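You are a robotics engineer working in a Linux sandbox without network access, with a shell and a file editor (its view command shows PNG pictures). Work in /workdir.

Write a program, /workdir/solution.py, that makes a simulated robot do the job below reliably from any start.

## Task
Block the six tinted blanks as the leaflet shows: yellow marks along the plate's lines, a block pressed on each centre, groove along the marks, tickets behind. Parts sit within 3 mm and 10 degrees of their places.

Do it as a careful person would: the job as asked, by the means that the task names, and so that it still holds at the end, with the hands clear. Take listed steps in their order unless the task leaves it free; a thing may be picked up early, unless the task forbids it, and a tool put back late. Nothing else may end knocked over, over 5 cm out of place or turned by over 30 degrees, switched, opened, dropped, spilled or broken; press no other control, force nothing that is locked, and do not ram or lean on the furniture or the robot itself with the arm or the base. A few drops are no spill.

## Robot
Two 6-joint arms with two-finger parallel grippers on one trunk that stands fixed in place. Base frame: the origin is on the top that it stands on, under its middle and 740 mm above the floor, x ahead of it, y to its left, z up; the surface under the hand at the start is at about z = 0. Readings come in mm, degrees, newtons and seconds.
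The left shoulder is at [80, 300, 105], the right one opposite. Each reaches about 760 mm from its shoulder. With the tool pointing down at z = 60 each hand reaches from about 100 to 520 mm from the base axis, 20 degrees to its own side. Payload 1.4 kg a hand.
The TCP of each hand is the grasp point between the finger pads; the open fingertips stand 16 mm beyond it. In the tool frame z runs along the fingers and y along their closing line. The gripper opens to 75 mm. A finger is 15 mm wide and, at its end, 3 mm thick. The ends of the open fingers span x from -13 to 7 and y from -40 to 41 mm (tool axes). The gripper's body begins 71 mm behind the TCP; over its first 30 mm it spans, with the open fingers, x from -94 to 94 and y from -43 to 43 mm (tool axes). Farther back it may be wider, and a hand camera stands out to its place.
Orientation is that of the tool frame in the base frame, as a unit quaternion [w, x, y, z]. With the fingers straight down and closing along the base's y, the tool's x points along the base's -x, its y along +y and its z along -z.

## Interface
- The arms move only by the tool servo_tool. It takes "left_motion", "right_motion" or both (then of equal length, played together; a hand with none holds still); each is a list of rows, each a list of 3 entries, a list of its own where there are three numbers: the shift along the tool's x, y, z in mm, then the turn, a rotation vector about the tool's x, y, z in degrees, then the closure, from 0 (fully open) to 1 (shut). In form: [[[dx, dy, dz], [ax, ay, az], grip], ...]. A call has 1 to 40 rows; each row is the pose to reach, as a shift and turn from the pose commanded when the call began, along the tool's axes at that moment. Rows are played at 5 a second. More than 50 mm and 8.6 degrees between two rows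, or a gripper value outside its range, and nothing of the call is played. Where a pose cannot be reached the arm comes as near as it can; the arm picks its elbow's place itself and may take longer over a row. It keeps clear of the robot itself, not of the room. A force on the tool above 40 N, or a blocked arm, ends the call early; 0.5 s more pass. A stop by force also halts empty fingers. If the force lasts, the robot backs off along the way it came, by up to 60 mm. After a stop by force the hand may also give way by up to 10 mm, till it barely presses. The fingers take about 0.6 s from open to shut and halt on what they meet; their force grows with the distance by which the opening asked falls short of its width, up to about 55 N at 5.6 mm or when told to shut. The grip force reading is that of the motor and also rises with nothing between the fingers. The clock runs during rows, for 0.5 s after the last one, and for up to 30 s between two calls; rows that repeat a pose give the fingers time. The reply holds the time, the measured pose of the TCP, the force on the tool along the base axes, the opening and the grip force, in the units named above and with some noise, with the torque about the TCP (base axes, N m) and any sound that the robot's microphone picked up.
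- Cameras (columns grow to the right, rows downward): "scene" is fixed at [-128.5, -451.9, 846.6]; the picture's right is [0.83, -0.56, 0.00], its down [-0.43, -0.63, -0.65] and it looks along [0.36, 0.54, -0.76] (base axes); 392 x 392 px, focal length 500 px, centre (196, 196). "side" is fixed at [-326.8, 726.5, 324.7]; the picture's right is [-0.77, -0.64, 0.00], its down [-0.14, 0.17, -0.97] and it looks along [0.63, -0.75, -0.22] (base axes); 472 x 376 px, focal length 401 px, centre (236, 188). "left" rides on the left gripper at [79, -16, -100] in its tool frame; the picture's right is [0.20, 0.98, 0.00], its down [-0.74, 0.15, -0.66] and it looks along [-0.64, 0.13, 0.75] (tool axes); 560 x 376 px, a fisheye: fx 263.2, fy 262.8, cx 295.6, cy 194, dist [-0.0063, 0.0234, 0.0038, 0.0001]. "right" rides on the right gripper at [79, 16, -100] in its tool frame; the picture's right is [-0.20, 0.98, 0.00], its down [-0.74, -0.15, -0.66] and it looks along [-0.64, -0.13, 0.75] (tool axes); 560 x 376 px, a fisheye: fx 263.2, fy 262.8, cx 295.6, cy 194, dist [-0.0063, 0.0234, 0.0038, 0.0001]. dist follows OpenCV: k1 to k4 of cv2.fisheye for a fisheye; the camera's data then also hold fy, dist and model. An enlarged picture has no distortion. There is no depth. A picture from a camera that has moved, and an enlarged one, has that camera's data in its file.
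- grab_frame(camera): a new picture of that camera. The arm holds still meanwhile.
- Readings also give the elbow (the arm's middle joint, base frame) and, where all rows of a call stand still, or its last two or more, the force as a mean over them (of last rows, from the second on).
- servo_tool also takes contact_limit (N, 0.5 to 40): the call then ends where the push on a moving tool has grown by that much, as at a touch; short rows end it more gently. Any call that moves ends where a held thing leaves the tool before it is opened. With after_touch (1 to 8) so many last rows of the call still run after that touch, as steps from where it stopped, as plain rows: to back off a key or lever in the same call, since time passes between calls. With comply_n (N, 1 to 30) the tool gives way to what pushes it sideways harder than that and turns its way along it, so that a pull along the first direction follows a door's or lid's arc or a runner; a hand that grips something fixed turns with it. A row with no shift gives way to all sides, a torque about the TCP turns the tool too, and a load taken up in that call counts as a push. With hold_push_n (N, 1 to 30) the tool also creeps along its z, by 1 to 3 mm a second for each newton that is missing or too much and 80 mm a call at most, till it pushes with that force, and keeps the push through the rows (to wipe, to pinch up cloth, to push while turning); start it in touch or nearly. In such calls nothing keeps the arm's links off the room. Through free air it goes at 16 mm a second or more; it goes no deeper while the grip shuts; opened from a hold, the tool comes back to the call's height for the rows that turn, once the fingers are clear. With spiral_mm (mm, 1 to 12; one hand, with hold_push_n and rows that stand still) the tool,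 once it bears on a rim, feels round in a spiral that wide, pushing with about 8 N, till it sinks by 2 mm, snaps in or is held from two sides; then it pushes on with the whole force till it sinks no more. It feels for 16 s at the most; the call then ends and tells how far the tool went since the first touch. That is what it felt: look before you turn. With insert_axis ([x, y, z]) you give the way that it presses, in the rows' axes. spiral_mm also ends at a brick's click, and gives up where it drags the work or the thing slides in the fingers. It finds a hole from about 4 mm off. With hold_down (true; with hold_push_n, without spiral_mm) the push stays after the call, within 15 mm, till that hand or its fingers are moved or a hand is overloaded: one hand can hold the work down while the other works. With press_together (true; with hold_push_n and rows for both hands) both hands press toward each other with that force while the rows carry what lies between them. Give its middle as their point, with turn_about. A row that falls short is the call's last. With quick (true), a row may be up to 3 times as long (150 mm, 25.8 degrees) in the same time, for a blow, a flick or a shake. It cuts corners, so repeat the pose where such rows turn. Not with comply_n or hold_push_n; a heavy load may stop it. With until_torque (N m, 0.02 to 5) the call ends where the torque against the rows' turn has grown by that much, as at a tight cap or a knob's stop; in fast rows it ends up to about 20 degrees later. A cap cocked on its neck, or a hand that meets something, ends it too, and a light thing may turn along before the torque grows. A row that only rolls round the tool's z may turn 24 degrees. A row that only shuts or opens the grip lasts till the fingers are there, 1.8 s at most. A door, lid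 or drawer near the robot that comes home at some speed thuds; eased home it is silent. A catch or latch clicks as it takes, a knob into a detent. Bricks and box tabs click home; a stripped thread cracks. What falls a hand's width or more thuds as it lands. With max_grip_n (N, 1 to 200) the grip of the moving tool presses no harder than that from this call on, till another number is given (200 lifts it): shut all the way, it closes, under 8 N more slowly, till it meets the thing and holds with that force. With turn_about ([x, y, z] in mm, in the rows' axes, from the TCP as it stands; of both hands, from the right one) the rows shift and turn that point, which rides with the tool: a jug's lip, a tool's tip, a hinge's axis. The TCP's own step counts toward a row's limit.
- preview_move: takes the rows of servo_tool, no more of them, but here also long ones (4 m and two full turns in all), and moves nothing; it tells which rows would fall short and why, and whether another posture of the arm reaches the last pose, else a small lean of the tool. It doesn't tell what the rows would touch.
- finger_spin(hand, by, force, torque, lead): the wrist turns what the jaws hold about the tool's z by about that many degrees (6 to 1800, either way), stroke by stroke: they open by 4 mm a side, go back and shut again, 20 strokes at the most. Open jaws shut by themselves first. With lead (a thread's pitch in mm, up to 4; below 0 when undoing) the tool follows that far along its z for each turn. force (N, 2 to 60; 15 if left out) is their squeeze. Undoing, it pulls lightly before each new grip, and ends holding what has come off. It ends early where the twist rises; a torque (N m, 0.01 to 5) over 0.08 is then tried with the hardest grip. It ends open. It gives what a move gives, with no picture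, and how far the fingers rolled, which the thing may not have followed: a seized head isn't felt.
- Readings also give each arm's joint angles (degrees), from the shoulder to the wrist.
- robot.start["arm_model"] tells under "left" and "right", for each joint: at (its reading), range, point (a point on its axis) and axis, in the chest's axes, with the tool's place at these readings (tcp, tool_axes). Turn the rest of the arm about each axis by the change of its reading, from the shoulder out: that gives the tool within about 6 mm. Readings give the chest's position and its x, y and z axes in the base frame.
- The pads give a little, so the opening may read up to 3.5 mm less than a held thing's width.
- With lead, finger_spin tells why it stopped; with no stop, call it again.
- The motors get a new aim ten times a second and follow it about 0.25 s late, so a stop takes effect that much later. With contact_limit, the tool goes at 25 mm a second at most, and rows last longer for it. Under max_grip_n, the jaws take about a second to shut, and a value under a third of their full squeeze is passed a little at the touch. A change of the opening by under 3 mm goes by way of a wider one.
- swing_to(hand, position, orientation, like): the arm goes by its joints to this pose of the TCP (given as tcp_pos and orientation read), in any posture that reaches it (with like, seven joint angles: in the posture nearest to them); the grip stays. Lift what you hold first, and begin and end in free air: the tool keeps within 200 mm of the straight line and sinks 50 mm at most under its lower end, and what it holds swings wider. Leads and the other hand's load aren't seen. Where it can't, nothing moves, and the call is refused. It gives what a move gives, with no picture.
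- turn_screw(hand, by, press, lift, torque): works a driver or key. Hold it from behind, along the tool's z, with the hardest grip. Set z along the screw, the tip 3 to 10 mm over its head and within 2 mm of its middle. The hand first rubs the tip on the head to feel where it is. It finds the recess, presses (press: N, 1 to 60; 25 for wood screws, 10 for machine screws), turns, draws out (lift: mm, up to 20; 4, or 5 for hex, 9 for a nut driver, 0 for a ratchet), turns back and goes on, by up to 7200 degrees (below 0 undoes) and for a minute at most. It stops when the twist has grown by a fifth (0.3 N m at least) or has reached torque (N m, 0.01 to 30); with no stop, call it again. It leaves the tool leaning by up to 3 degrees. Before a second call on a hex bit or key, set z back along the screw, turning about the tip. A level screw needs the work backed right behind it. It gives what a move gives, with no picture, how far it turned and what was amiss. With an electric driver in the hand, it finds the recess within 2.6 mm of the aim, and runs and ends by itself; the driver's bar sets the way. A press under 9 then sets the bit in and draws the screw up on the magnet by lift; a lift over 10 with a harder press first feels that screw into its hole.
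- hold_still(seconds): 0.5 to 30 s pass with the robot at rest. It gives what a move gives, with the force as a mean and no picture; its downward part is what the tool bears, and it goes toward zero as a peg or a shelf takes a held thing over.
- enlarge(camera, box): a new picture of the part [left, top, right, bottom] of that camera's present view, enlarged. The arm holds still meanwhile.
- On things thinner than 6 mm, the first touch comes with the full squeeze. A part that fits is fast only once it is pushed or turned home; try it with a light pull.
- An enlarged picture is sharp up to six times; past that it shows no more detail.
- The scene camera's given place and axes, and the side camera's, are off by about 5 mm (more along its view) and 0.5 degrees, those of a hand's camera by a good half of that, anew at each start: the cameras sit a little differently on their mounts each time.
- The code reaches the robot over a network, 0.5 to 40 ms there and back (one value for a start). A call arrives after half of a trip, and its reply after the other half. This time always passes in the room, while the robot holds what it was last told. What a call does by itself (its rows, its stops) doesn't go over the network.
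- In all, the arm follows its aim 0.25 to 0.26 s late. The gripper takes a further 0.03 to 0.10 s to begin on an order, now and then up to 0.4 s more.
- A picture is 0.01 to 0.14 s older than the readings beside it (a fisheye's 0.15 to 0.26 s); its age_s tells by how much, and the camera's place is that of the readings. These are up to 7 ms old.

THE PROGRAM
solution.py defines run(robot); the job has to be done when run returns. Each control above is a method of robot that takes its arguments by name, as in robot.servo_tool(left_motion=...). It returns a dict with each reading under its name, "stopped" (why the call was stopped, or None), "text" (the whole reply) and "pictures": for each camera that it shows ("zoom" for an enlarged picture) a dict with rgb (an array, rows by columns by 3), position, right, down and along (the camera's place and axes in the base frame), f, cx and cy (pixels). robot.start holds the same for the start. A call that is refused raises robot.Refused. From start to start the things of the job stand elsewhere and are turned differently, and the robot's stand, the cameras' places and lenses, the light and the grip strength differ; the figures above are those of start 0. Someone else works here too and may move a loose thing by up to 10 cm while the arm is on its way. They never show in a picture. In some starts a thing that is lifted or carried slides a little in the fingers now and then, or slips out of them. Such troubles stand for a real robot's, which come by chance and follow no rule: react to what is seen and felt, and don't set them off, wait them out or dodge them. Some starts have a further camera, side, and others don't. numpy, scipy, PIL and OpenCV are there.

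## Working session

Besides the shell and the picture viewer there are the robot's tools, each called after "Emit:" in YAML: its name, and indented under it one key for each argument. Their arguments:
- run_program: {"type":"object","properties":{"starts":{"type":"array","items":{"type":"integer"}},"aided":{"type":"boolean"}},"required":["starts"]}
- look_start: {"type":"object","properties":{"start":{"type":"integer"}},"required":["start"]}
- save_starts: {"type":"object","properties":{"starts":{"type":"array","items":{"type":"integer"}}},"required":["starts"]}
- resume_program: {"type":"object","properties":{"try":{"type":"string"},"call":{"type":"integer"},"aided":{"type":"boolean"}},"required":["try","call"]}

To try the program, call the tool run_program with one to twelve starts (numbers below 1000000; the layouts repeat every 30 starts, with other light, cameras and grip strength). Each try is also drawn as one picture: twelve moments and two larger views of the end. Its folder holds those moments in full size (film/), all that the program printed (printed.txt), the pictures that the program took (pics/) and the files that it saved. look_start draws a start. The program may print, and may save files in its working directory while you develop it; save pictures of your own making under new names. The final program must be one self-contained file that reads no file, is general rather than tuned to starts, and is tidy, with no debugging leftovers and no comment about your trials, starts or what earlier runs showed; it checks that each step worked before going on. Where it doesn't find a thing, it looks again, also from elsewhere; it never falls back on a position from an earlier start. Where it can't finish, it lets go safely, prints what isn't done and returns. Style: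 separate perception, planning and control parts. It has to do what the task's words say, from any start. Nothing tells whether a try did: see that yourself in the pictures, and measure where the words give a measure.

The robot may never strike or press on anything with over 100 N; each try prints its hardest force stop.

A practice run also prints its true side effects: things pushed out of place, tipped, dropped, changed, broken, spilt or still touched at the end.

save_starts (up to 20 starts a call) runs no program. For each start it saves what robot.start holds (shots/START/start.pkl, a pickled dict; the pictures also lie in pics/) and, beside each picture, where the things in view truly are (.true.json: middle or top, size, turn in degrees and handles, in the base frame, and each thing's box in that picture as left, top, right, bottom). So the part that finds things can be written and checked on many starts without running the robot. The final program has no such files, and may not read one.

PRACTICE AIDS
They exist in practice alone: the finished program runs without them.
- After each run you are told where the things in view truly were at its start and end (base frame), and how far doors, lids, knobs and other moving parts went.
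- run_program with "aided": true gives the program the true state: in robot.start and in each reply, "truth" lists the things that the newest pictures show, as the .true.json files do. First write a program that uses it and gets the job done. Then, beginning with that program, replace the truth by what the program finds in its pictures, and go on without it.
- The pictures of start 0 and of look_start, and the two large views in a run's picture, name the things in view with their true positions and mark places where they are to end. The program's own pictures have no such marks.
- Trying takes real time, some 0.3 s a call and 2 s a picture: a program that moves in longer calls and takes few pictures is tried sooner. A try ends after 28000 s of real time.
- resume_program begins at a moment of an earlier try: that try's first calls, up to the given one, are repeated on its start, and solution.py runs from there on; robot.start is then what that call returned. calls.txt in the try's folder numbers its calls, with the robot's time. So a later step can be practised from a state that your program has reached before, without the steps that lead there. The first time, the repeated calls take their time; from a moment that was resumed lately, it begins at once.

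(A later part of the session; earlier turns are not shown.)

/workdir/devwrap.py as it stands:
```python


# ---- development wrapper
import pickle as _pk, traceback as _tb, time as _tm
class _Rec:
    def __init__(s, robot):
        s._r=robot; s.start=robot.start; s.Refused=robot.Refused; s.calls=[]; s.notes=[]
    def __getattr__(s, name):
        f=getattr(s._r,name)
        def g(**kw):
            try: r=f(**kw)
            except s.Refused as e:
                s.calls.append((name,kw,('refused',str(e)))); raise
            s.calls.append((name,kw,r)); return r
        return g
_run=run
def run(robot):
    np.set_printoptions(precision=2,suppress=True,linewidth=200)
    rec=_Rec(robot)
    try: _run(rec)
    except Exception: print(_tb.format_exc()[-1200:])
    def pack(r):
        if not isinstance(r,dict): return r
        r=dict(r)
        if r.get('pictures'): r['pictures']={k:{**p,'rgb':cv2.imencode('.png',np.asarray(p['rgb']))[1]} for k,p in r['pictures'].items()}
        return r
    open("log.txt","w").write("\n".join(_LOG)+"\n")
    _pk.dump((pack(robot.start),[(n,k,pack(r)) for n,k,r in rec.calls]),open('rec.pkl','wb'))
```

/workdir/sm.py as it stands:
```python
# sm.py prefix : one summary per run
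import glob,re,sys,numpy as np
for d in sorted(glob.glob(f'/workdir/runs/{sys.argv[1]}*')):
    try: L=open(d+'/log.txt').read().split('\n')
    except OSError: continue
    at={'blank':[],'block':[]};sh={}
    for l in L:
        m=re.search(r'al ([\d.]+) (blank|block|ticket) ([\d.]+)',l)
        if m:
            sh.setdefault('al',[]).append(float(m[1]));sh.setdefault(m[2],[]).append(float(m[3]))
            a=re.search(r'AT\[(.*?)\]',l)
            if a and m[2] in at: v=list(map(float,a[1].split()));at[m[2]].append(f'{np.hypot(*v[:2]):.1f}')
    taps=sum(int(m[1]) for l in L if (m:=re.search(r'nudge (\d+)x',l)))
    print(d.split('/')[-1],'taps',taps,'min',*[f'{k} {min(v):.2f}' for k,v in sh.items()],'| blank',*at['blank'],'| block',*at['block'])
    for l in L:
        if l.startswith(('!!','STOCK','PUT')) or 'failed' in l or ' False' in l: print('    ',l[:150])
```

```bash
cd /workdir && python3 sm.py 020
```

```text
020_start63 taps 233 min al 0.69 blank 0.53 block 0.69 ticket 0.71 | blank 0.8 0.8 0.7 0.3 0.7 0.4 | block 1.6 1.4 1.8 1.0 0.6 0.5
     !! setback #672 the green ticket could not be steered over its place
     PUT BACK #672
     !! setback #889 the green ticket does not go into its place
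     STOCK #893 ['ticket'] [454 -11 450 336]
020_start64 taps 106 min al 0.61 blank 0.48 block 0.68 ticket 0.69 | blank 0.7 2.9 1.0 1.0 0.7 1.9 1.2 | block 0.7 0.5 0.9 1.1 1.1 1.6
020_start65 taps 168 min al 0.66 blank 0.51 block 0.58 ticket 0.73 | blank 0.3 0.7 0.5 0.7 0.5 0.7 | block 1.4 0.7 1.8 0.5 0.5 2.0
020_start66 taps 101 min al 0.62 blank 0.48 block 0.65 ticket 0.65 | blank 0.9 0.7 1.8 1.4 0.9 1.2 | block 0.2 0.4 0.7 1.2 1.7 0.2
     STOCK #37 ['ticket'] []
020_start72 taps 280 min al 0.70 blank 0.48 block 0.60 ticket 0.63 | blank 0.4 1.1 0.9 0.5 0.9 0.8 | block 0.4 1.4 1.0 6.6 0.9 1.3
     STOCK #30 ['ticket'] []
     !! setback #615 the brown ticket could not be steered over its place
     PUT BACK #615
     STOCK #653 ['ticket'] [455 48 384 300]
     !! setback #756 the brown ticket could not be steered over its place
     PUT BACK #756
     STOCK #830 ['ticket'] [454 48 450 128]
020_start73 taps 91 min al 0.60 blank 0.52 block 0.69 ticket 0.73 | blank 1.3 0.3 1.3 0.9 1.1 1.0 | block 0.6 0.5 0.4 1.8 0.5 0.4
     !! setback #257 the left arm stopped: stopped in row 11 (left hand): the held thing left the tool; the commanded pose is now the measured one
     STOCK #259 ['block'] [283 397]
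020_start74 taps 461 min al 0.68 blank 0.43 block 0.70 ticket 0.44 | blank 0.1 1.0 1.1 1.0 0.8 1.2 | block 0.9 1.4 1.8 1.2 1.3 0.6
     STOCK #34 ['ticket'] []
     !! setback #474 the green ticket is not where it was
     STOCK #476 ['ticket'] [337 391]
     !! setback #526 the green ticket is not where it was
     PUT BACK #526
     !! setback #567 the green ticket is not where it was
     STOCK #571 ['ticket'] [342 311 337 391]
     !! setback #614 the green ticket is not where it was
     STOCK #616 ['ticket'] [337 391]
     !! setback #827 the green ticket does not go into its place
     PUT BACK #827
     !! setback #938 the green ticket does not go into its place
     STOCK #942 ['ticket'] [337 312 335 471]
     !! setback #1103 the grey ticket is not where it was
     PUT BACK #1103
     !! setback #1163 the grey ticket could not be steered over its place
     STOCK #1167 ['ticket'] [336 473 338 311]
     !! setback #1253 the grey ticket is not where it was
     PUT BACK #1253
     !! setback #1309 the grey ticket could not be steered over its place
     STOCK #1313 ['ticket'] [338 473 337 391]
     !! setback #1366 the green ticket is not where it was
     PUT BACK #1366
     !! setback #1391 the green ticket is not where it was
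     STOCK #1395 ['ticket'] [341 312 337 391]
     !! setback #1516 the grey ticket could not be steered over its place
     PUT BACK #1516
     STOCK #1548 ['ticket'] [337 474 314 640]
     !! setback #1648 the grey ticket could not be steered over its place
     PUT BACK #1648
     STOCK #1684 ['ticket'] [337 472 209 634]
020_start84 taps 335 min al 0.66 blank 0.38 block 0.54 ticket 0.64 | blank 0.9 0.9 1.1 0.9 0.2 0.2 | block 3.2 0.7 1.0 0.8 1.9 0.4
     !! setback #196 the green blank is not where it was
     STOCK #198 ['blank'] [438 207]
     !! setback #209 the green blank is not where it was
     STOCK #211 ['blank'] [439 207]
     !! setback #883 the green ticket could not be steered over its place
     PUT BACK #883
     !! setback #946 the green ticket could not be steered over its place
     STOCK #950 ['ticket'] [453 -57 463 271]
020_start86 taps 119 min al 0.61 blank 0.53 block 0.59 ticket 0.74 | blank 0.7 1.0 0.9 1.6 0.4 1.3 | block 0.8 0.4 1.9 1.2 1.7 0.7
     !! setback #360 the fingers missed the blue block
     STOCK #362 ['block'] [240 -174]
020_start88 taps 107 min al 0.67 blank 0.38 block 0.62 ticket 0.87 | blank 1.1 0.9 1.7 1.2 0.3 1.2 | block 1.0 0.8 0.3 0.7 0.1 0.1
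     !! setback #132 the green blank is not where it was
     STOCK #134 ['blank'] [443 244]
```

```bash
cd /workdir && ls -la runs/020_start88 | head -12; tail -3 runs/020_start88/calls.txt; tail -20 runs/020_start88/log.txt | head -5 | cut -c1-120; cat runs/020_start88/printed.txt; df -h /workdir | tail -1; du -sh runs; echo ---72; grep -B22 -A2 -m1 'AT\[.*\]' <(awk '/PICK.*blue/{n++} n>=1' runs/020_start72/log.txt) | cut -c1-130; echo ---84;  grep -A22 -m1 'PICK.*red' runs/020_start84/log.txt | awk '{print} /AT/{exit}' | cut -c1-130
```

```text
total 92656
drwxr-xr-x  4 agent agent     4096 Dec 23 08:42 .
drwxr-xr-x 38 agent agent     4096 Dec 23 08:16 ..
-rw-r--r--  1 agent agent    12973 Jan  1  1970 calls.txt
drwxr-xr-x  2 agent agent     4096 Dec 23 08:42 film
-rw-r--r--  1 agent agent  1237112 Jan  1  1970 film.png
-rw-r--r--  1 agent agent    14103 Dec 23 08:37 log.txt
drwxr-xr-x  2 agent agent    20480 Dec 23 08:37 pics
-rw-r--r--  1 agent agent       76 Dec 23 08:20 printed.txt
-rw-r--r--  1 agent agent 93472564 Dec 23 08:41 rec.pkl
-rw-r--r--  1 agent agent    92353 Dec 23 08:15 solution.py
592 618.6 s enlarge
593 623.9 s servo_tool
594 624.6 s servo_tool
   #585 al 0.69 ticket 0.97 miss[-0.4 -0.3 9.5 0.1 -1.1 -0.1] F[-5 2 -1]
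   #588 al 0.70 ticket 1.00 miss[-0.3 0.4 0.5 -0.2 -0.7 0.3] F[-2 2 2]
   #592 al 0.72 ticket 1.00 AT[0.0 0.0 0.0]
INSPECT #592
END #594 [] 
Trying again for the front green blank: the green blank is not where it was
/dev/vda        252G  6.5G   75G   8% /
4.6G	runs
---72
PICK #372 blue block left lean 5 cost 2.7 [193 -205 9] sag [0.0 -0.0 -0.3 0.3 0.0 -0.0] fr [0.1 0.8 0.5 0.6 0.5 0.2]
   #375 al 0.94 block 0.83 hand[0.8 1.3 21.9 -0.1 -0.5 -2.3]
   #378 al 0.94 block 0.84 hand[-0.8 3.8 -1.5 -0.9 -0.4 -0.5]
    nudge 2x [-4.1 -0.5 -0.2] -> [0.6 0.0 -0.3]
   #383 al 0.95 block 0.83 hand[-0.2 1.4 -3.1 0.1 0.0 -0.6]
    nudge 8x [-1.3 -0.2 -0.4] -> [3.2 -1.5 -0.4]
   #394 al 0.92 block 0.78 hand[0.8 -3.8 1.5 1.5 0.6 0.0]
    nudge 1x [3.9 0.7 -0.1] -> [0.5 0.3 -0.1]
   #398 al 0.92 block 0.80 hand[0.3 -0.2 0.1 0.6 0.5 0.1]
   #402 al 0.92 block 0.76 w13.4 held[0.2 -0.2 10.3]
   #405 al 0.86 block 0.90 miss[-2.2 -2.2 35.2 -0.1 0.6 -0.2] F[1 -0 1]
    poise [21 27 86 65 86 68]
   #408 al 0.86 block 0.90 miss[-1.4 -1.7 12.3 -1.4 0.8 -0.2] F[3 -3 1]
    nudge 1x [-0.1 0.6 0.1] -> [-0.3 0.1 0.1]
   #411 al 0.79 block 0.93 miss[-0.1 -2.2 12.2 -1.6 0.7 -0.1] F[-3 2 -1]
  #413 push 24 [0.7 -0.4 21.5]
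   #418 al 0.85 block 0.68 d[-4.3 -5.0 0.0 0.0 -0.0 -1.1] AT[-4.3 -5.0 -1.1]
PICK #419 blue block right lean 0 cost 1.9 [236 -227 9] sag [-0.0 -0.3 -0.2 0.0 0.1 0.0] fr [0.3 0.7 0.4 0.5 0.4 0.4]
   #422 al 0.83 block 0.94 hand[3.7 -0.8 29.4 -0.8 0.2 0.9]
---84
PICK #274 red block left lean 0 cost 0.9 [310 301 9] sag [-0.0 0.1 -0.2 0.1 0.1 0.1] fr [0.2 0.8 0.5 0.7 0.4 0.4]
   #278 al 0.93 block 0.93 hand[2.1 0.8 26.0 -0.5 -0.4 3.3]
   #281 al 0.89 block 0.94 hand[-0.1 1.3 0.6 0.3 -0.0 -0.2]
   #285 al 0.89 block 1.00 w13.5 held[-1.9 0.2 12.1]
   #288 al 0.95 block 0.97 miss[-0.9 0.3 30.0 0.3 -0.0 0.1] F[0 0 0]
    poise [51 28 83 68 91 -41]
   #291 al 0.93 block 0.97 miss[-1.6 -1.0 12.7 -0.9 1.4 0.2] F[2 -3 0]
    nudge 2x [-0.9 0.1 -0.1] -> [0.3 -0.3 -0.1]
   #295 al 0.93 block 0.97 miss[-1.2 -2.1 10.9 -1.3 1.4 0.0] F[2 -0 0]
    nudge 8x [0.5 -0.7 -0.1] -> [0.6 -0.0 -0.1]
   #305 al 0.92 block 0.97 miss[-2.5 -1.8 10.3 -1.2 1.7 0.2] F[-1 1 -1]
    nudge 5x [0.9 -0.1 -0.1] -> [-0.1 0.1 -0.1]
   #312 al 0.99 block 0.97 miss[-0.7 -1.1 9.4 -1.1 1.5 0.2] F[0 1 -0]
  #314 push 24 [1.2 -1.0 22.5]
   #319 al 0.94 block 0.73 d[2.8 1.5 -0.1 -0.1 0.0 0.8] AT[2.8 1.5 0.8]
```

```bash
cd /workdir; ls; wc -l src/*.py; cat build.sh; cat src/00*.py src/10_geometry.py
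```

```text
_sol.py
b1.py
b2.py
b3.py
b4.py
ba.py
ba2.pkl
ba2.py
ba3.pkl
ba3.py
ba4.py
build.sh
cam.py
camlib.py
dev.py
devlog.py
devwrap.py
find1.py
g1.py
g2.py
g3.py
h1.py
h2.py
j1.py
j2.py
j3.py
j4.py
j5.py
j6.py
kin.py
kinlib.py
lint.py
mont.py
pics
plates.pkl
plot.py
q1.py
q2.py
q3.py
q4.py
q5.py
q6.py
ra.py
ra2.py
reach.py
rp.py
runs
shots
show.py
sm.py
smoke.py
solution.py
src
start0
t1.py
t2.py
t3.py
t4.py
t5.py
t6.py
t7.py
t8.py
tab.py
v
views.pkl
x1.py
x2.py
x3.py
xlib.py
zs.py
  221 src/10_geometry.py
   85 src/20_edges.py
  150 src/22_models.py
  193 src/30_trace.py
  207 src/32_scene.py
  141 src/34_spot.py
  165 src/36_eyes.py
  147 src/40_plan.py
  170 src/50_control.py
  154 src/60_handle.py
  226 src/70_job.py
 1859 total
#!/bin/bash
cd /workdir; cat src/*.py $1 devlog.py devwrap.py > solution.py; python3 -c "import ast;ast.parse(open('solution.py').read())"; python3 lint.py
"""Block six tinted lens blanks on the blocking plate, as the leaflet shows.

The arms' readings are off by millimetres and degrees, so every grasp and every placing is
steered by the hand camera: edge models of the plate, the boards, the parts and the fingers are
traced in each picture. Lengths are in mm, angles in degrees, poses are 4 x 4 matrices.
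"""
import itertools
from contextlib import suppress
from dataclasses import dataclass, field
from functools import lru_cache

import cv2
import numpy as np
from scipy import ndimage
from scipy.optimize import linear_sum_assignment
from scipy.spatial import ConvexHull
from scipy.spatial.transform import Rotation


class Setback(Exception):
    """A step did not work, perhaps because a part was not where it was thought to be."""

    def __init__(self, reason, part=None):
        super().__init__(reason)
        self.part = part


# ======================================================================================
# Geometry
# ======================================================================================

X, Y, Z = np.eye(3)


def shift(x=0.0, y=0.0, z=0.0):
    pose = np.eye(4)
    pose[:3, 3] = x, y, z
    return pose


def twist(vector):
    """The pose with the shift vector[:3] and the rotation vector vector[3:]."""
    pose = shift(*vector[:3])
    pose[:3, :3] = cv2.Rodrigues(np.radians(np.asarray(vector[3:6], float)))[0]
    return pose


def untwist(pose):
    return np.r_[pose[:3, 3], Rotation.from_matrix(pose[:3, :3]).as_rotvec(degrees=True)]


def turn(axis, degrees):
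    return twist(np.r_[0, 0, 0, axis * degrees])


def flat(x, y, yaw, z=0.0):
    return shift(x, y, z) @ turn(Z, yaw)


def inverse(pose):
    return np.linalg.inv(pose)


def carry(pose, points):
    return np.asarray(points, float) @ pose[:3, :3].T + pose[:3, 3]


def unit(vectors):
    vectors = np.asarray(vectors, float)
    return vectors / np.maximum(np.linalg.norm(vectors, axis=-1, keepdims=True), 1e-9)


def wrap(degrees, period=360.0):
    return (degrees + period / 2) % period - period / 2


def yaw_of(pose):
    return np.degrees(np.arctan2(pose[1, 0], pose[0, 0]))


def distance(a, b):
    """How far apart two poses are, seen from above."""
    return float(np.linalg.norm(a[:2, 3] - b[:2, 3]))


@dataclass
class Solid:
    """A convex body, kept as its bounding planes and as points along its edges."""

    planes: np.ndarray
    wire: np.ndarray

    @classmethod
    def hull(cls, corners):
        corners = np.array(corners, float)
        planes = np.unique(ConvexHull(corners).equations.round(4), axis=0)
        touching = (np.abs(corners @ planes[:, :3].T + planes[:, 3]) < 0.05).astype(int)
        pairs = corners[np.argwhere(np.triu(touching @ touching.T >= 2, 1))]
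        wire = [np.linspace(a, b, 2 + int(np.linalg.norm(b - a) / 6)) for a, b in pairs]
        return cls(planes, np.unique(np.concatenate(wire), axis=0))

    @classmethod
    def box(cls, xs, ys, zs):
        return cls.hull(list(itertools.product(xs, ys, zs)))

    @classmethod
    def drum(cls, x, y, radii, zs, sides=16):
        """An upright cylinder; radii is one number or the two half axes of an oval."""
        angles = np.arange(sides) * 2 * np.pi / sides
        ring = np.c_[np.cos(angles), np.sin(angles)] * radii + [x, y]
        return cls.hull([(*point, z) for point in ring for z in zs])

    def at(self, pose):
        return Solid(self.planes @ inverse(pose), carry(pose, self.wire))

    def clearance(self, points):
        """A lower bound of each point's distance from the body; negative inside."""
        return (points @ self.planes[:, :3].T + self.planes[:, 3]).max(axis=-1)

    def gap(self, other):
        return min(self.clearance(other.wire).min(), other.clearance(self.wire).min())

    def hides(self, eye, points, margin):
        """Whether the body, grown by the margin, lies between the eye and each point."""
        start = self.planes[:, :3] @ eye + self.planes[:, 3] - margin
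        slope = (points - eye) @ self.planes[:, :3].T
        slope = np.where(np.abs(slope) < 1e-9, 1e-9, slope)
        crossing = -start / slope
        enters = np.where(slope < 0, crossing, 0.0).max(axis=-1)
        leaves = np.where(slope > 0, crossing, 1.0).min(axis=-1)
        return enters < np.minimum(leaves, 1.0)


class Kinematics:
    """Forward and inverse kinematics of one arm, for many postures at a time."""

    JOINTS = [0, 1, 3, 4, 5, 6]
    SHOULDER, ELBOW, WRIST, ROLL = 1, 2, [3, 4, 5], 5

    def __init__(self, start, side):
        model = start["arm_model"][side]
        chest = np.eye(4)
        chest[:3, :3] = np.array(start["chest axes"]).T
        chest[:3, 3] = start["chest position"]
        self.rest = np.array(model["at"])[self.JOINTS]
        self.limits = np.array(model["range"], float)[self.JOINTS]
        self.limits[self.ELBOW, 0] += 6.0        # the arm is not steady when nearly straight
        self.points = carry(chest, model["point"])[self.JOINTS]
        self.axes = unit(np.array(model["axis"])[self.JOINTS] @ chest[:3, :3].T)
        tool = shift(*model["tcp"])
        tool[:3, :3] = Rotation.from_matrix(np.array(model["tool_axes"]).T).as_matrix()
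        self.tool = chest @ tool
        self.base = self.points[0]

    def _links(self, joints):
        """The motion of each link away from the rest posture."""
        angles = np.radians(joints - self.rest)
        motion, links = np.eye(4), []
        for k, (point, axis) in enumerate(zip(self.points, self.axes)):
            cross = np.cross(np.eye(3), axis)
            angle = angles[..., k, None, None]
            spin = np.eye(3) + np.sin(angle) * cross + (1 - np.cos(angle)) * (cross @ cross)
            step = np.zeros(spin.shape[:-2] + (4, 4))
            step[..., :3, :3], step[..., :3, 3], step[..., 3, 3] = spin, point - spin @ point, 1
            motion = motion @ step
            links.append(motion)
        return links

    def forward(self, joints):
        return self._links(np.asarray(joints, float))[-1] @ self.tool

    def _rates(self, links, points):
        """For each joint, the velocity of a point of the hand and the hand's spin, per radian."""
        rates = []
        for link, point, axis in zip(links, self.points, self.axes):
            direction = link[..., :3, :3] @ axis
            pivot = link[..., :3, :3] @ point + link[..., :3, 3]
            rates.append(np.concatenate([np.cross(direction, points - pivot), direction], axis=-1))
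        return np.stack(rates, axis=-2)

    def rates(self, joints, point):
        return self._rates(self._links(joints), point)

    def azimuth(self, point):
        offset = np.asarray(point)[..., :2] - self.base[:2]
        return np.degrees(np.arctan2(offset[..., 1], offset[..., 0]))

    def _seed(self, poses):
        heading = self.azimuth(poses[:, :3, 3] - 150 * poses[:, :3, 2])
        facing = np.degrees(np.arctan2(-poses[:, 0, 1], poses[:, 1, 1]))
        joints = np.tile(self.rest, (len(poses), 1))
        joints[:, 0] = heading * np.sign(self.axes[0, 2])
        joints[:, self.ROLL] = wrap(facing - heading) * np.sign(self.axes[self.ROLL, 2])
        return joints

    def solve(self, poses, offsets=0.0, seed=None):
        """Joint readings for a stack of poses, and how far each stays from the joints' ends.

        That margin is negative for a pose out of reach.
        """
        poses = np.reshape(poses, (-1, 4, 4))
        joints = self._seed(poses) if seed is None else np.tile(seed, (len(poses), 1))
        lever = 200.0
        for _ in range(25):
            links = self._links(joints)
            tool = links[-1] @ self.tool
            spin = Rotation.from_matrix(poses[:, :3, :3] @ tool[:, :3, :3].transpose(0, 2, 1))
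            error = np.c_[poses[:, :3, 3] - tool[:, :3, 3], lever * spin.as_rotvec()]
            miss = np.linalg.norm(error, axis=1)
            if miss.max() < 0.01:
                break
            rates = self._rates(links, tool[:, :3, 3]) * np.repeat([1, lever], 3)
            normal = rates @ rates.transpose(0, 2, 1) + 4.0 * np.eye(6)
            step = np.degrees(np.linalg.solve(normal, rates @ error[..., None])[..., 0])
            joints = joints + step * np.minimum(1, 25 / (np.abs(step).max(axis=1) + 1e-9))[:, None]
            joints[:, self.ELBOW] = np.clip(joints[:, self.ELBOW], *self.limits[self.ELBOW])
        joints = joints - offsets
        joints[:, self.ROLL] = wrap(joints[:, self.ROLL])
        room = np.minimum(joints - self.limits[:, 0], self.limits[:, 1] - joints)
        room[:, self.ELBOW] /= 4
        return joints, np.where(miss < 0.3, room.min(axis=1), -miss)cat: 'src/00*.py': No such file or directory
```

```bash
cd /workdir; cat src/20_edges.py src/22_models.py src/30_trace.py
```

```text
# ======================================================================================
# Models: the edges that a camera can trace on each thing, and the room that it fills
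# ======================================================================================

LIGHT, YELLOW, RED, BLUE = range(4)      # picture channels
HIGHER, LOWER, EITHER = 1, -1, 0         # the channel inside an edge, against outside


class Edges:
    """Sample points along edges, as a table with one row for each point.

    tangent runs along the edge and inward points to the thing's side of it. With a width, the
    edge is a stripe. With faces, the normals on its two sides, it counts only as a silhouette.
    With clear, it counts only where so many mm behind it hold nothing of the thing itself.
    """

    COLUMNS = ("point", "tangent", "inward", "faces", "channel", "sign", "width", "clear")

    def __init__(self, **columns):
        self.__dict__.update(columns)

    @classmethod
    def sample(cls, points, tangent, inward, sign, channel=LIGHT, width=0.0, faces=(0, 0), clear=0.0):
        count = len(points)
        rows = lambda value: np.broadcast_to(value, (count, 3)).astype(float)
        return cls(point=rows(points), tangent=unit(rows(tangent)), inward=unit(rows(inward)),
                   faces=np.stack([rows(face) for face in faces], axis=1),
                   channel=np.full(count, channel), sign=np.full(count, sign),
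                   width=np.full(count, float(width)), clear=np.full(count, float(clear)))

    @classmethod
    def line(cls, a, b, spacing, inward, sign, **looks):
        a, b = np.array(a, float), np.array(b, float)
        count = max(1, round(np.linalg.norm(b - a) / spacing))
        share = (np.arange(count)[:, None] + 0.5) / count
        return cls.sample(a + share * (b - a), b - a, inward, sign, **looks)

    @classmethod
    def stripe(cls, a, b, spacing, width, sign=LOWER, **looks):
        across = np.cross(np.subtract(b, a), Z)
        return cls.line(a, b, spacing, across, sign, width=width, **looks)

    @classmethod
    def rectangle(cls, xs, ys, z, spacing, sign, **looks):
        corners = [np.array([xs[i], ys[j], z], float) for i, j in ((0, 0), (1, 0), (1, 1), (0, 1))]
        return cls.join(cls.line(a, b, spacing, np.cross(Z, b - a), sign, **looks)
                        for a, b in zip(corners, corners[1:] + corners[:1]))

    @classmethod
    def rim(cls, centre, radii, count, sign, end=None, **looks):
        """A level circle or oval. With end (Z or -Z) it is that end of a drum, in silhouette."""
        angles = (np.arange(count) + 0.5) * 2 * np.pi / count
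        radii = np.r_[np.broadcast_to(radii, 2), 0]
        spokes = np.c_[np.cos(angles), np.sin(angles), np.zeros(count)]
        tangent = np.cross(Z, spokes) * radii
        outward = unit(np.cross(tangent, Z))
        if end is None:
            return cls.sample(spokes * radii + centre, tangent, -outward, sign, **looks)
        return cls.sample(spokes * radii + centre, tangent, -outward - end, sign,
                          faces=(outward, end), clear=25, **looks)

    @classmethod
    def join(cls, tables):
        tables = list(tables)
        return cls(**{name: np.concatenate([getattr(table, name) for table in tables])
                      for name in cls.COLUMNS})

    def __len__(self):
        return len(self.point)

    def __getitem__(self, rows):
        return Edges(**{name: getattr(self, name)[rows] for name in self.COLUMNS})

    def at(self, pose):
        spin = pose[:3, :3].T
        return Edges(point=carry(pose, self.point), tangent=self.tangent @ spin,
                     inward=self.inward @ spin, faces=self.faces @ spin,
                     channel=self.channel, sign=self.sign, width=self.width, clear=self.clear)

    def facing(self, eye):
        """Which rows can show from there, by the faces on their two sides."""
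        toward = np.einsum("nkj,nj->nk", self.faces, eye - self.point)
        return toward.prod(axis=1) <= 0


@dataclass
class Model:
    edges: Edges
    solids: list
    slab: list = field(default_factory=list)      # more of its body, which hides nothing
    enough: float = 0.5                           # the share of its edges that has to show

    @property
    def middle(self):
        return self.slab[0].wire.mean(axis=0)


COLUMNS = {"grey": 80.0, "brown": 0.0, "green": -80.0}     # the plate's y for each tint
ROWS = {"red": -40.0, "blue": 40.0}                        # the plate's x for each block colour
PLATE_OUTLINE = (-85.0, 114.8), (-125.0, 125.0)
PLATE_TOP, PLATE_SEAT_TOP, PIN_TOP, SLOT_TOP = 10.0, 22.0, 28.0, 23.0
SEAT_RADIUS, PIN_OFFSET, SLOT_X = 18.55, 21.3, 100.0
BOARD_OUTLINE, LINER = ((-124.5, 144.8), (-31.7, 99.7)), ((-120.0, 10.0), (55.9, 98.2))
BOARD_TOP, LINER_TOP, BOARD_SEAT_TOP, HOLDER_TOP = 7.6, 9.4, 20.0, 21.0
BOARD_SEATS, BOARD_HOLDERS, HOLDER_Y = (-85.0, 0.0, 85.0), (31.3, 101.5, 136.5), 65.0
BLANK_RADIUS, BLANK_RIM, BLANK_TOP = 27.6, 5.0, 8.0
MARK_TOP, MARK_WIDTH, DOT_RADIUS, DOT_X = 8.35, 1.5, 2.2, 20.1
FLANGE, PAD, FLANGE_TOP = (12.5, 9.47), 0.6, 2.85
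HUB_RADIUS, BLOCK_TOP, GROOVE_HALF, GROOVE_FLOOR = 7.47, 13.85, 1.42, 11.25
TICKET_HALF, TICKET_HEIGHT, TICKET_THICKNESS = 30.0, 50.0, 1.1
FINGER_END = 16.0
DOWN = np.diag([-1.0, 1.0, -1.0, 1.0])                     # fingers down, closing along y


def mirrored(model):
    flip = np.diag([1.0, -1.0, 1.0, 1.0])
    return Model(model.edges.at(flip), [solid.at(flip) for solid in model.solids],
                 [solid.at(flip) for solid in model.slab])


def plate_model():
    """The plate about the middle of its six seats, x away from the robot."""
    edges = [Edges.rectangle(*PLATE_OUTLINE, PLATE_TOP, 5, HIGHER)]
    solids = []
    for x, y in itertools.product(ROWS.values(), COLUMNS.values()):
        edges.append(Edges.rim((x, y, PLATE_SEAT_TOP), SEAT_RADIUS, 16, EITHER))
        solids.append(Solid.drum(x, y, SEAT_RADIUS, (PLATE_TOP, PLATE_SEAT_TOP)))
        for dx, dy in itertools.product((-PIN_OFFSET, PIN_OFFSET), repeat=2):
            solids.append(Solid.drum(x + dx, y + dy, 2.5, (PLATE_TOP, PIN_TOP), sides=4))
    for x in ROWS.values():
        edges.append(Edges.stripe((x, -122, PLATE_TOP), (x, 122, PLATE_TOP), 3, 0.8))
    letters = [((22, 43.8), (33, 43.8)), ((19.7, 34), (19.7, 41)),
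               ((-60, 44.66), (-50, 44.66)), ((-48, 38), (-48, 42))]
    for (a, b), y in itertools.product(letters, (0, -80)):
        edges.append(Edges.stripe((*a, PLATE_TOP), (*b, PLATE_TOP), 2, 2.5).at(shift(y=y)))
    for y in COLUMNS.values():
        edges.append(Edges.stripe((SLOT_X, y - 29, SLOT_TOP), (SLOT_X, y + 29, SLOT_TOP), 4, 2.3))
        solids.append(Solid.box((SLOT_X - 5, SLOT_X + 5), (y - 35, y + 35), (PLATE_TOP, SLOT_TOP)))
    leaflet = Solid.hull([(x, y, z) for x, z in ((190, 0), (340, 265), (400, 0), (400, 265))
                          for y in (-350, 350)])
    return Model(Edges.join(edges), solids + [leaflet], [Solid.box(*PLATE_OUTLINE, (0, PLATE_TOP))])


def board_model(holders):
    """The left board about its middle seat, y away from the plate."""
    edges = [Edges.rectangle(*BOARD_OUTLINE, BOARD_TOP, 5, EITHER),
             Edges.rectangle(*LINER, LINER_TOP, 4, HIGHER, channel=YELLOW)]
    edges += [Edges.rim((x, 0, BOARD_SEAT_TOP), SEAT_RADIUS, 16, EITHER) for x in BOARD_SEATS]
    solids = [Solid.drum(x, 0, SEAT_RADIUS, (BOARD_TOP, BOARD_SEAT_TOP)) for x in BOARD_SEATS]
    solids += [Solid.box((x - 5, x + 5), (HOLDER_Y - 35, HOLDER_Y + 35), (BOARD_TOP, HOLDER_TOP))
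               for x in holders]
    slabs = [Solid.box(*BOARD_OUTLINE, (0, BOARD_TOP)), Solid.box(*LINER, (0, LINER_TOP))]
    return Model(Edges.join(edges), solids, slabs)


def blank_model():
    """A blank about the middle of its underside, x along the yellow marks."""
    def dome(x):
        return x, 0, MARK_TOP - (BLANK_TOP - BLANK_RIM) * (x / BLANK_RADIUS) ** 2

    edges = [Edges.rim((0, 0, 0), BLANK_RADIUS, 60, LOWER, end=-Z),
             Edges.rim((0, 0, BLANK_RIM), BLANK_RADIUS, 60, LOWER, end=Z)]
    edges += [Edges.stripe(dome(side * 4), dome(side * 16), 1.0, MARK_WIDTH, HIGHER, channel=YELLOW)
              for side in (-1, 1)]
    edges += [Edges.rim(dome(x), DOT_RADIUS, 6, HIGHER, channel=YELLOW) for x in (-DOT_X, 0, DOT_X)]
    return Model(Edges.join(edges), [Solid.drum(0, 0, BLANK_RADIUS, (0, BLANK_RIM))],
                 [Solid.drum(0, 0, 12, (0, BLANK_TOP), sides=8)], enough=0.42)


def block_model(channel):
    """A block about the middle of its pad, x along the groove."""
    edges = [Edges.rim((0, 0, PAD), FLANGE, 40, HIGHER, end=-Z, channel=channel),
             Edges.rim((0, 0, FLANGE_TOP), FLANGE, 40, HIGHER, end=Z, channel=channel)]
    top = Edges.rim((0, 0, BLOCK_TOP), HUB_RADIUS, 40, HIGHER, end=Z, channel=channel)
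    edges.append(top[np.abs(top.point[:, 1]) > GROOVE_HALF + 0.3])
    for angle in range(0, 360, 10):
        side = Edges.line((HUB_RADIUS, 0, FLANGE_TOP + 4), (HUB_RADIUS, 0, GROOVE_FLOOR), 1.2, -X, HIGHER,
                          channel=channel, faces=(turn(Z, -5)[:3, 0], turn(Z, 5)[:3, 0]), clear=25)
        edges.append(side.at(turn(Z, angle)))
    solids = [Solid.drum(0, 0, FLANGE, (PAD, FLANGE_TOP)),
              Solid.drum(0, 0, HUB_RADIUS, (FLANGE_TOP, GROOVE_FLOOR))]
    arc = np.radians(np.linspace(-78, 78, 7))
    for s in (1, -1):
        edges += [Edges.line((-6, s * GROOVE_HALF, z), (6, s * GROOVE_HALF, z), 1.2, s * Y, HIGHER,
                             channel=channel, faces=faces)
                  for z, faces in ((GROOVE_FLOOR, (-Z, -s * Y)), (BLOCK_TOP, (Z, -s * Y)))]
        solids.append(Solid.hull([(HUB_RADIUS * np.sin(a), s * HUB_RADIUS * np.cos(a), z)
                                  for a in arc for z in (GROOVE_FLOOR - 2, BLOCK_TOP)]))
    return Model(Edges.join(edges), solids)


def ticket_model():
    """A ticket about the middle of its lower edge, x along that edge."""
    half = np.array([TICKET_HALF, TICKET_THICKNESS / 2, TICKET_HEIGHT / 2])
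    edges = []
    for run, one, other in ((X, Y, Z), (Y, Z, X), (Z, X, Y)):
        for a, b in itertools.product((one, -one), (other, -other)):
            middle = (a + b + Z) * half
            edges.append(Edges.line(middle - run * half, middle + run * half, 2.0,
                                    -(a + b) * half, EITHER, faces=(a, b)))
    return Model(Edges.join(edges), [Solid.box(*zip((Z - 1) * half, (Z + 1) * half))], enough=0.6)


@lru_cache(maxsize=None)
def hand_solids(opening):
    """The fingers at this opening and the gripper's body, in the tool frame."""
    levels = [(FINGER_END, -5, 3), (-12, -29, 7.5), (-71, -85, 31)]      # z, back's x, thickness
    fingers = [Solid.hull([(x, side * (opening / 2 + y), z) for z, back, thick in levels[k:k + 2]
                           for x, y in ((7, 0), (7, thick), (back, 0), (back, 3))])
               for k in (0, 1) for side in (1, -1)]
    return fingers + [Solid.box((-94, 10), (-94, 94), (-101, -71))]


def finger_edges(opening, side):
    """The outline of the open fingers as their camera sees it; side is 1 for the left hand."""
    edges = []
    for s in (1, -1):
        def outline(a, b, share, inward):
            a, b = (np.array([x, s * (opening / 2 + y), z]) for x, y, z in (a, b))
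            edges.append(Edges.line(a + share[0] * (b - a), a + share[1] * (b - a), 2, inward, LOWER))

        outline((7.1, 2.35, 16), (7.1, 7.48, -12.35), (0.12, 0.9), -s * Y)
        outline((7.1, 7.48, -12.35), (7.1, 22.47, -48), (0.08, 0.8), -s * Y)
        outline((-2.18, -0.55, 16), (-37.77, 1.34, -22), (0.1, 0.9), X + s * Y)
    return Edges.join(edges)


FIXTURES = {"plate": plate_model(), "left board": board_model(BOARD_HOLDERS),
            "right board": mirrored(board_model(()))}
ROBOT_FOOT = Solid.drum(0, 0, 50, (0, 150))
CAMERA_BRACKET = Solid.box((10, 94), (-43, 43), (-125, -71))
BLANK, TICKET = blank_model(), ticket_model()
BLOCKS = {"red": block_model(RED), "blue": block_model(BLUE)}


# ======================================================================================
# Perception
# ======================================================================================

class Picture:
    """A picture with its lens. Points are given in the camera's own frame."""

    def __init__(self, data, white=None):
        self.rgb = np.asarray(data["rgb"], np.float32)
        self.height, self.width = self.rgb.shape[:2]
        self.focal = np.array([data["f"], data.get("fy", data["f"])], float)
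        self.centre = np.array([data["cx"], data["cy"]], float) - 0.5
        self.fisheye = np.array(data["dist"]) if data.get("model") == "fisheye" else None
        self.pose = shift(*data["position"])
        axes = np.array([data["right"], data["down"], data["along"]], float).T
        self.pose[:3, :3] = Rotation.from_matrix(axes).as_matrix()
        self.white = self._white() if white is None else white
        self.balanced = self.rgb / self.white
        red, green, blue = np.moveaxis(self.balanced, -1, 0)
        self.channels = [(red + green + blue) / 3, np.minimum(red, green) - blue,
                         red - 1.3 * np.maximum(green, blue), blue - 1.3 * red]

    def _white(self):
        """The colour that the pale surfaces have in this picture."""
        pixels = self.rgb[::4, ::4].reshape(-1, 3) + 1
        darkest = pixels.min(axis=1)
        pale = pixels[darkest >= np.percentile(darkest, 75)]
        return np.median(pale, axis=0).astype(np.float32)

    def project(self, points):
        if self.fisheye is None:
            plane = points[..., :2] / np.maximum(points[..., 2:], 1e-3)
        else:
            off_axis = np.maximum(np.linalg.norm(points[..., :2], axis=-1), 1e-9)
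            angle = np.arctan2(off_axis, points[..., 2])
            bent = angle * np.polyval([*self.fisheye[::-1], 1], angle ** 2)
            plane = points[..., :2] * (bent / off_axis)[..., None]
        return plane * self.focal + self.centre

    def shows(self, points, border=4):
        pixels = self.project(points)
        inside = (pixels > border) & (pixels < [self.width - 1 - border, self.height - 1 - border])
        return inside.all(axis=-1) & (points[..., 2] > 0.5 * np.linalg.norm(points, axis=-1))

    @staticmethod
    def read(image, pixels):
        pixels = pixels.astype(np.float32)
        return cv2.remap(image, pixels[..., 0], pixels[..., 1], cv2.INTER_LINEAR,
                         borderMode=cv2.BORDER_REPLICATE)


@dataclass
class Fit:
    state: np.ndarray
    covariance: np.ndarray
    found: np.ndarray        # for each edge point, whether the picture shows it there

    @property
    def share(self):
        return float(self.found.mean()) if len(self.found) else 0.0


class Tracer:
    """Fits a state so that the edges which it predicts lie on the edges of a picture.

    place(state) gives the edges in the camera's frame. The state has a Gaussian prior.
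    """

    STEP = 0.5               # pixels between the samples across an edge
    FAINT, CLEAR = 0.025, 0.09

    def __init__(self, picture, place, mean, covariance):
        self.picture, self.place = picture, place
        self.mean, self.covariance = np.asarray(mean, float), covariance
        self.root = np.linalg.cholesky(covariance + 1e-9 * np.eye(len(mean)))
        self.noise = max(0.5, picture.focal[0] / 700)
        self.random = np.random.default_rng(0)

    def fit(self):
        guess = np.zeros(len(self.mean))
        for scale in (1.0, 0.4):
            guess, spread = self._search(guess, scale)
            if spread < 8:
                break
        return self.polish(self.mean + self.root @ guess)

    def polish(self, state):
        guess = np.linalg.solve(self.root, state - self.mean)
        for reach in (5, 3.5, 2.5):
            guess, information, found = self._refine(guess, reach * self.noise)
        covariance = self.root @ np.linalg.inv(information) @ self.root.T
        return Fit(self.mean + self.root @ guess, covariance, found)

    def _linearise(self, guess):
        """The edges in the picture, and how fast each moves across itself with the state."""
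        project, state = self.picture.project, self.mean + self.root @ guess
        edges = self.place(state)
        pixels = project(edges.point)
        along = unit(project(edges.point + 0.1 * edges.tangent) - pixels)
        across = along @ [[0, 1], [-1, 0]]
        scale = 10 * ((project(edges.point - 0.1 * edges.inward) - pixels) * across).sum(axis=1)
        across *= np.where(scale < 0, -1, 1)[:, None]
        rates = [((project(self.place(state + 0.01 * column).point) - pixels) * across).sum(axis=1)
                 for column in self.root.T]
        return edges, pixels, along, across, np.abs(scale), 100 * np.array(rates).T

    def _responses(self, edges, pixels, along, across, scale, reach):
        """How much the picture looks like each edge, at offsets of up to reach across it."""
        count, spare = int(reach / self.STEP) + 2, 28
        offsets = np.arange(-count - spare, count + spare + 1) * self.STEP
        profiles = np.zeros((len(edges), len(offsets)), np.float32)
        for channel in np.unique(edges.channel):
            rows = edges.channel == channel
            line = pixels[rows, None] + across[rows, None] * offsets[:, None]
            for aside in (-2, -1, 0, 1, 2):
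                profiles[rows] += self.picture.read(self.picture.channels[channel],
                                                    line + aside * along[rows, None]) / 5
        fall = -7 * ndimage.gaussian_filter1d(profiles, 1.8, axis=1, order=1)
        fall *= np.where(edges.sign == LOWER, -1, 1)[:, None]
        fall[edges.sign == EITHER] = np.abs(fall[edges.sign == EITHER])
        half = np.where(edges.width > 0, np.clip(np.round(edges.width * scale), 3, 20), 0)
        columns = np.arange(spare, spare + 2 * count + 1)
        outer = np.take_along_axis(fall, columns + half.astype(int)[:, None], axis=1)
        inner = -np.take_along_axis(fall, columns - half.astype(int)[:, None], axis=1)
        stripe = 0.6 * np.minimum(outer, inner) + 0.2 * (outer + inner)
        return np.where(edges.width[:, None] > 0, stripe, outer), offsets[columns]

    def _search(self, guess, scale):
        """A cross-entropy search of the prior, from blurred to sharp, for the best match."""
        *seen, rates = self._linearise(guess)
        rates = rates * scale
        spread = np.linalg.norm(rates, axis=1)
        typical = float(np.median(spread))
        if typical < self.noise:
            return guess, typical
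        response, offsets = self._responses(*seen, min(90, 3.5 * np.percentile(spread, 80) + 3))
        peaks = (response >= ndimage.maximum_filter1d(response, 5, axis=1)) * np.clip(
            (response - self.FAINT) / (self.CLEAR - self.FAINT), 0, 1).astype(np.float32)
        basis = np.linalg.svd(rates, full_matrices=False)[2][:12].T
        some = np.linspace(0, len(rates) - 1, min(len(rates), 300)).astype(int)
        moves, peaks = (rates[some] @ basis / self.STEP).astype(np.float32), peaks[some]
        blurred = {}

        def merit(samples, blur):
            level = max(0, int(round(2 * np.log2(max(blur / self.noise, 1)))))
            if level not in blurred:
                sigma = self.noise * 2 ** (level / 2) / self.STEP
                near = np.minimum(ndimage.gaussian_filter1d(peaks, sigma, axis=1) * 2.5 * sigma, 1)
                blurred[level] = np.pad(near - near.mean(axis=1, keepdims=True), ((0, 0), (1, 1)))
            table = blurred[level]
            columns = (samples.astype(np.float32) @ moves.T + (table.shape[1] / 2)).astype(int)
            match = table[np.arange(len(table)), np.clip(columns, 0, table.shape[1] - 1)].sum(axis=1)
            return match - 0.4 * ((guess + scale * samples @ basis.T) ** 2).sum(axis=1)

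        results = [np.zeros(basis.shape[1])]
        for sharpness in (0.5, 0.3, 0.2) if typical > 3 * self.noise else (0.4,):
            centre, shape = results[0], 1.5 * np.eye(basis.shape[1])
            for _ in range(14):
                samples = self.random.multivariate_normal(centre, shape, 1200, method="cholesky")
                blur = np.sqrt(np.median(((moves @ shape) * moves).sum(axis=1))) * self.STEP
                best = samples[np.argsort(merit(samples, sharpness * blur))[-50:]]
                centre, shape = best.mean(axis=0), 0.15 * shape + 0.9 * np.cov(best.T)
                if blur < self.noise:
                    break
            results.append(centre)
        results = np.array(results)
        return guess + scale * basis @ results[merit(results, 1.4 * self.noise).argmax()], typical

    def _refine(self, guess, reach):
        """One robust least-squares step onto the nearest edges."""
        *seen, rates = self._linearise(guess)
        response, offsets = self._responses(*seen, reach)
        rows = np.arange(len(response))
        best = 1 + (response * np.exp(-0.5 * (offsets / reach) ** 2))[:, 1:-1].argmax(axis=1)
        for _ in range(2):
            uphill = np.sign(response[rows, best + 1] - response[rows, best - 1]).astype(int)
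            better = response[rows, best + uphill] > response[rows, best]
            best = np.clip(best + uphill * better, 1, len(offsets) - 2)
        before, peak, after = (response[rows, best + k] for k in (-1, 0, 1))
        bend = np.minimum(before - 2 * peak + after, -1e-9)
        gap = offsets[best] + self.STEP * np.clip(0.5 * (before - after) / bend, -1, 1)
        trust = np.clip((peak - self.FAINT) / (self.CLEAR - self.FAINT), 0, 1)
        trust *= (peak >= before) & (peak >= after)
        step = np.zeros_like(guess)
        for _ in range(6):
            miss = (gap - rates @ step) / max(self.noise, reach / 4)
            weighted = rates.T * trust / (1 + miss ** 2) ** 2 / (2 * self.noise) ** 2
            information = weighted @ rates + np.eye(len(guess))
            step = np.linalg.solve(information, weighted @ gap - guess)
        found = (trust > 0.1) & (np.abs(gap - rates @ step) < 1.6 * self.noise)
        return guess + step, information, found
```

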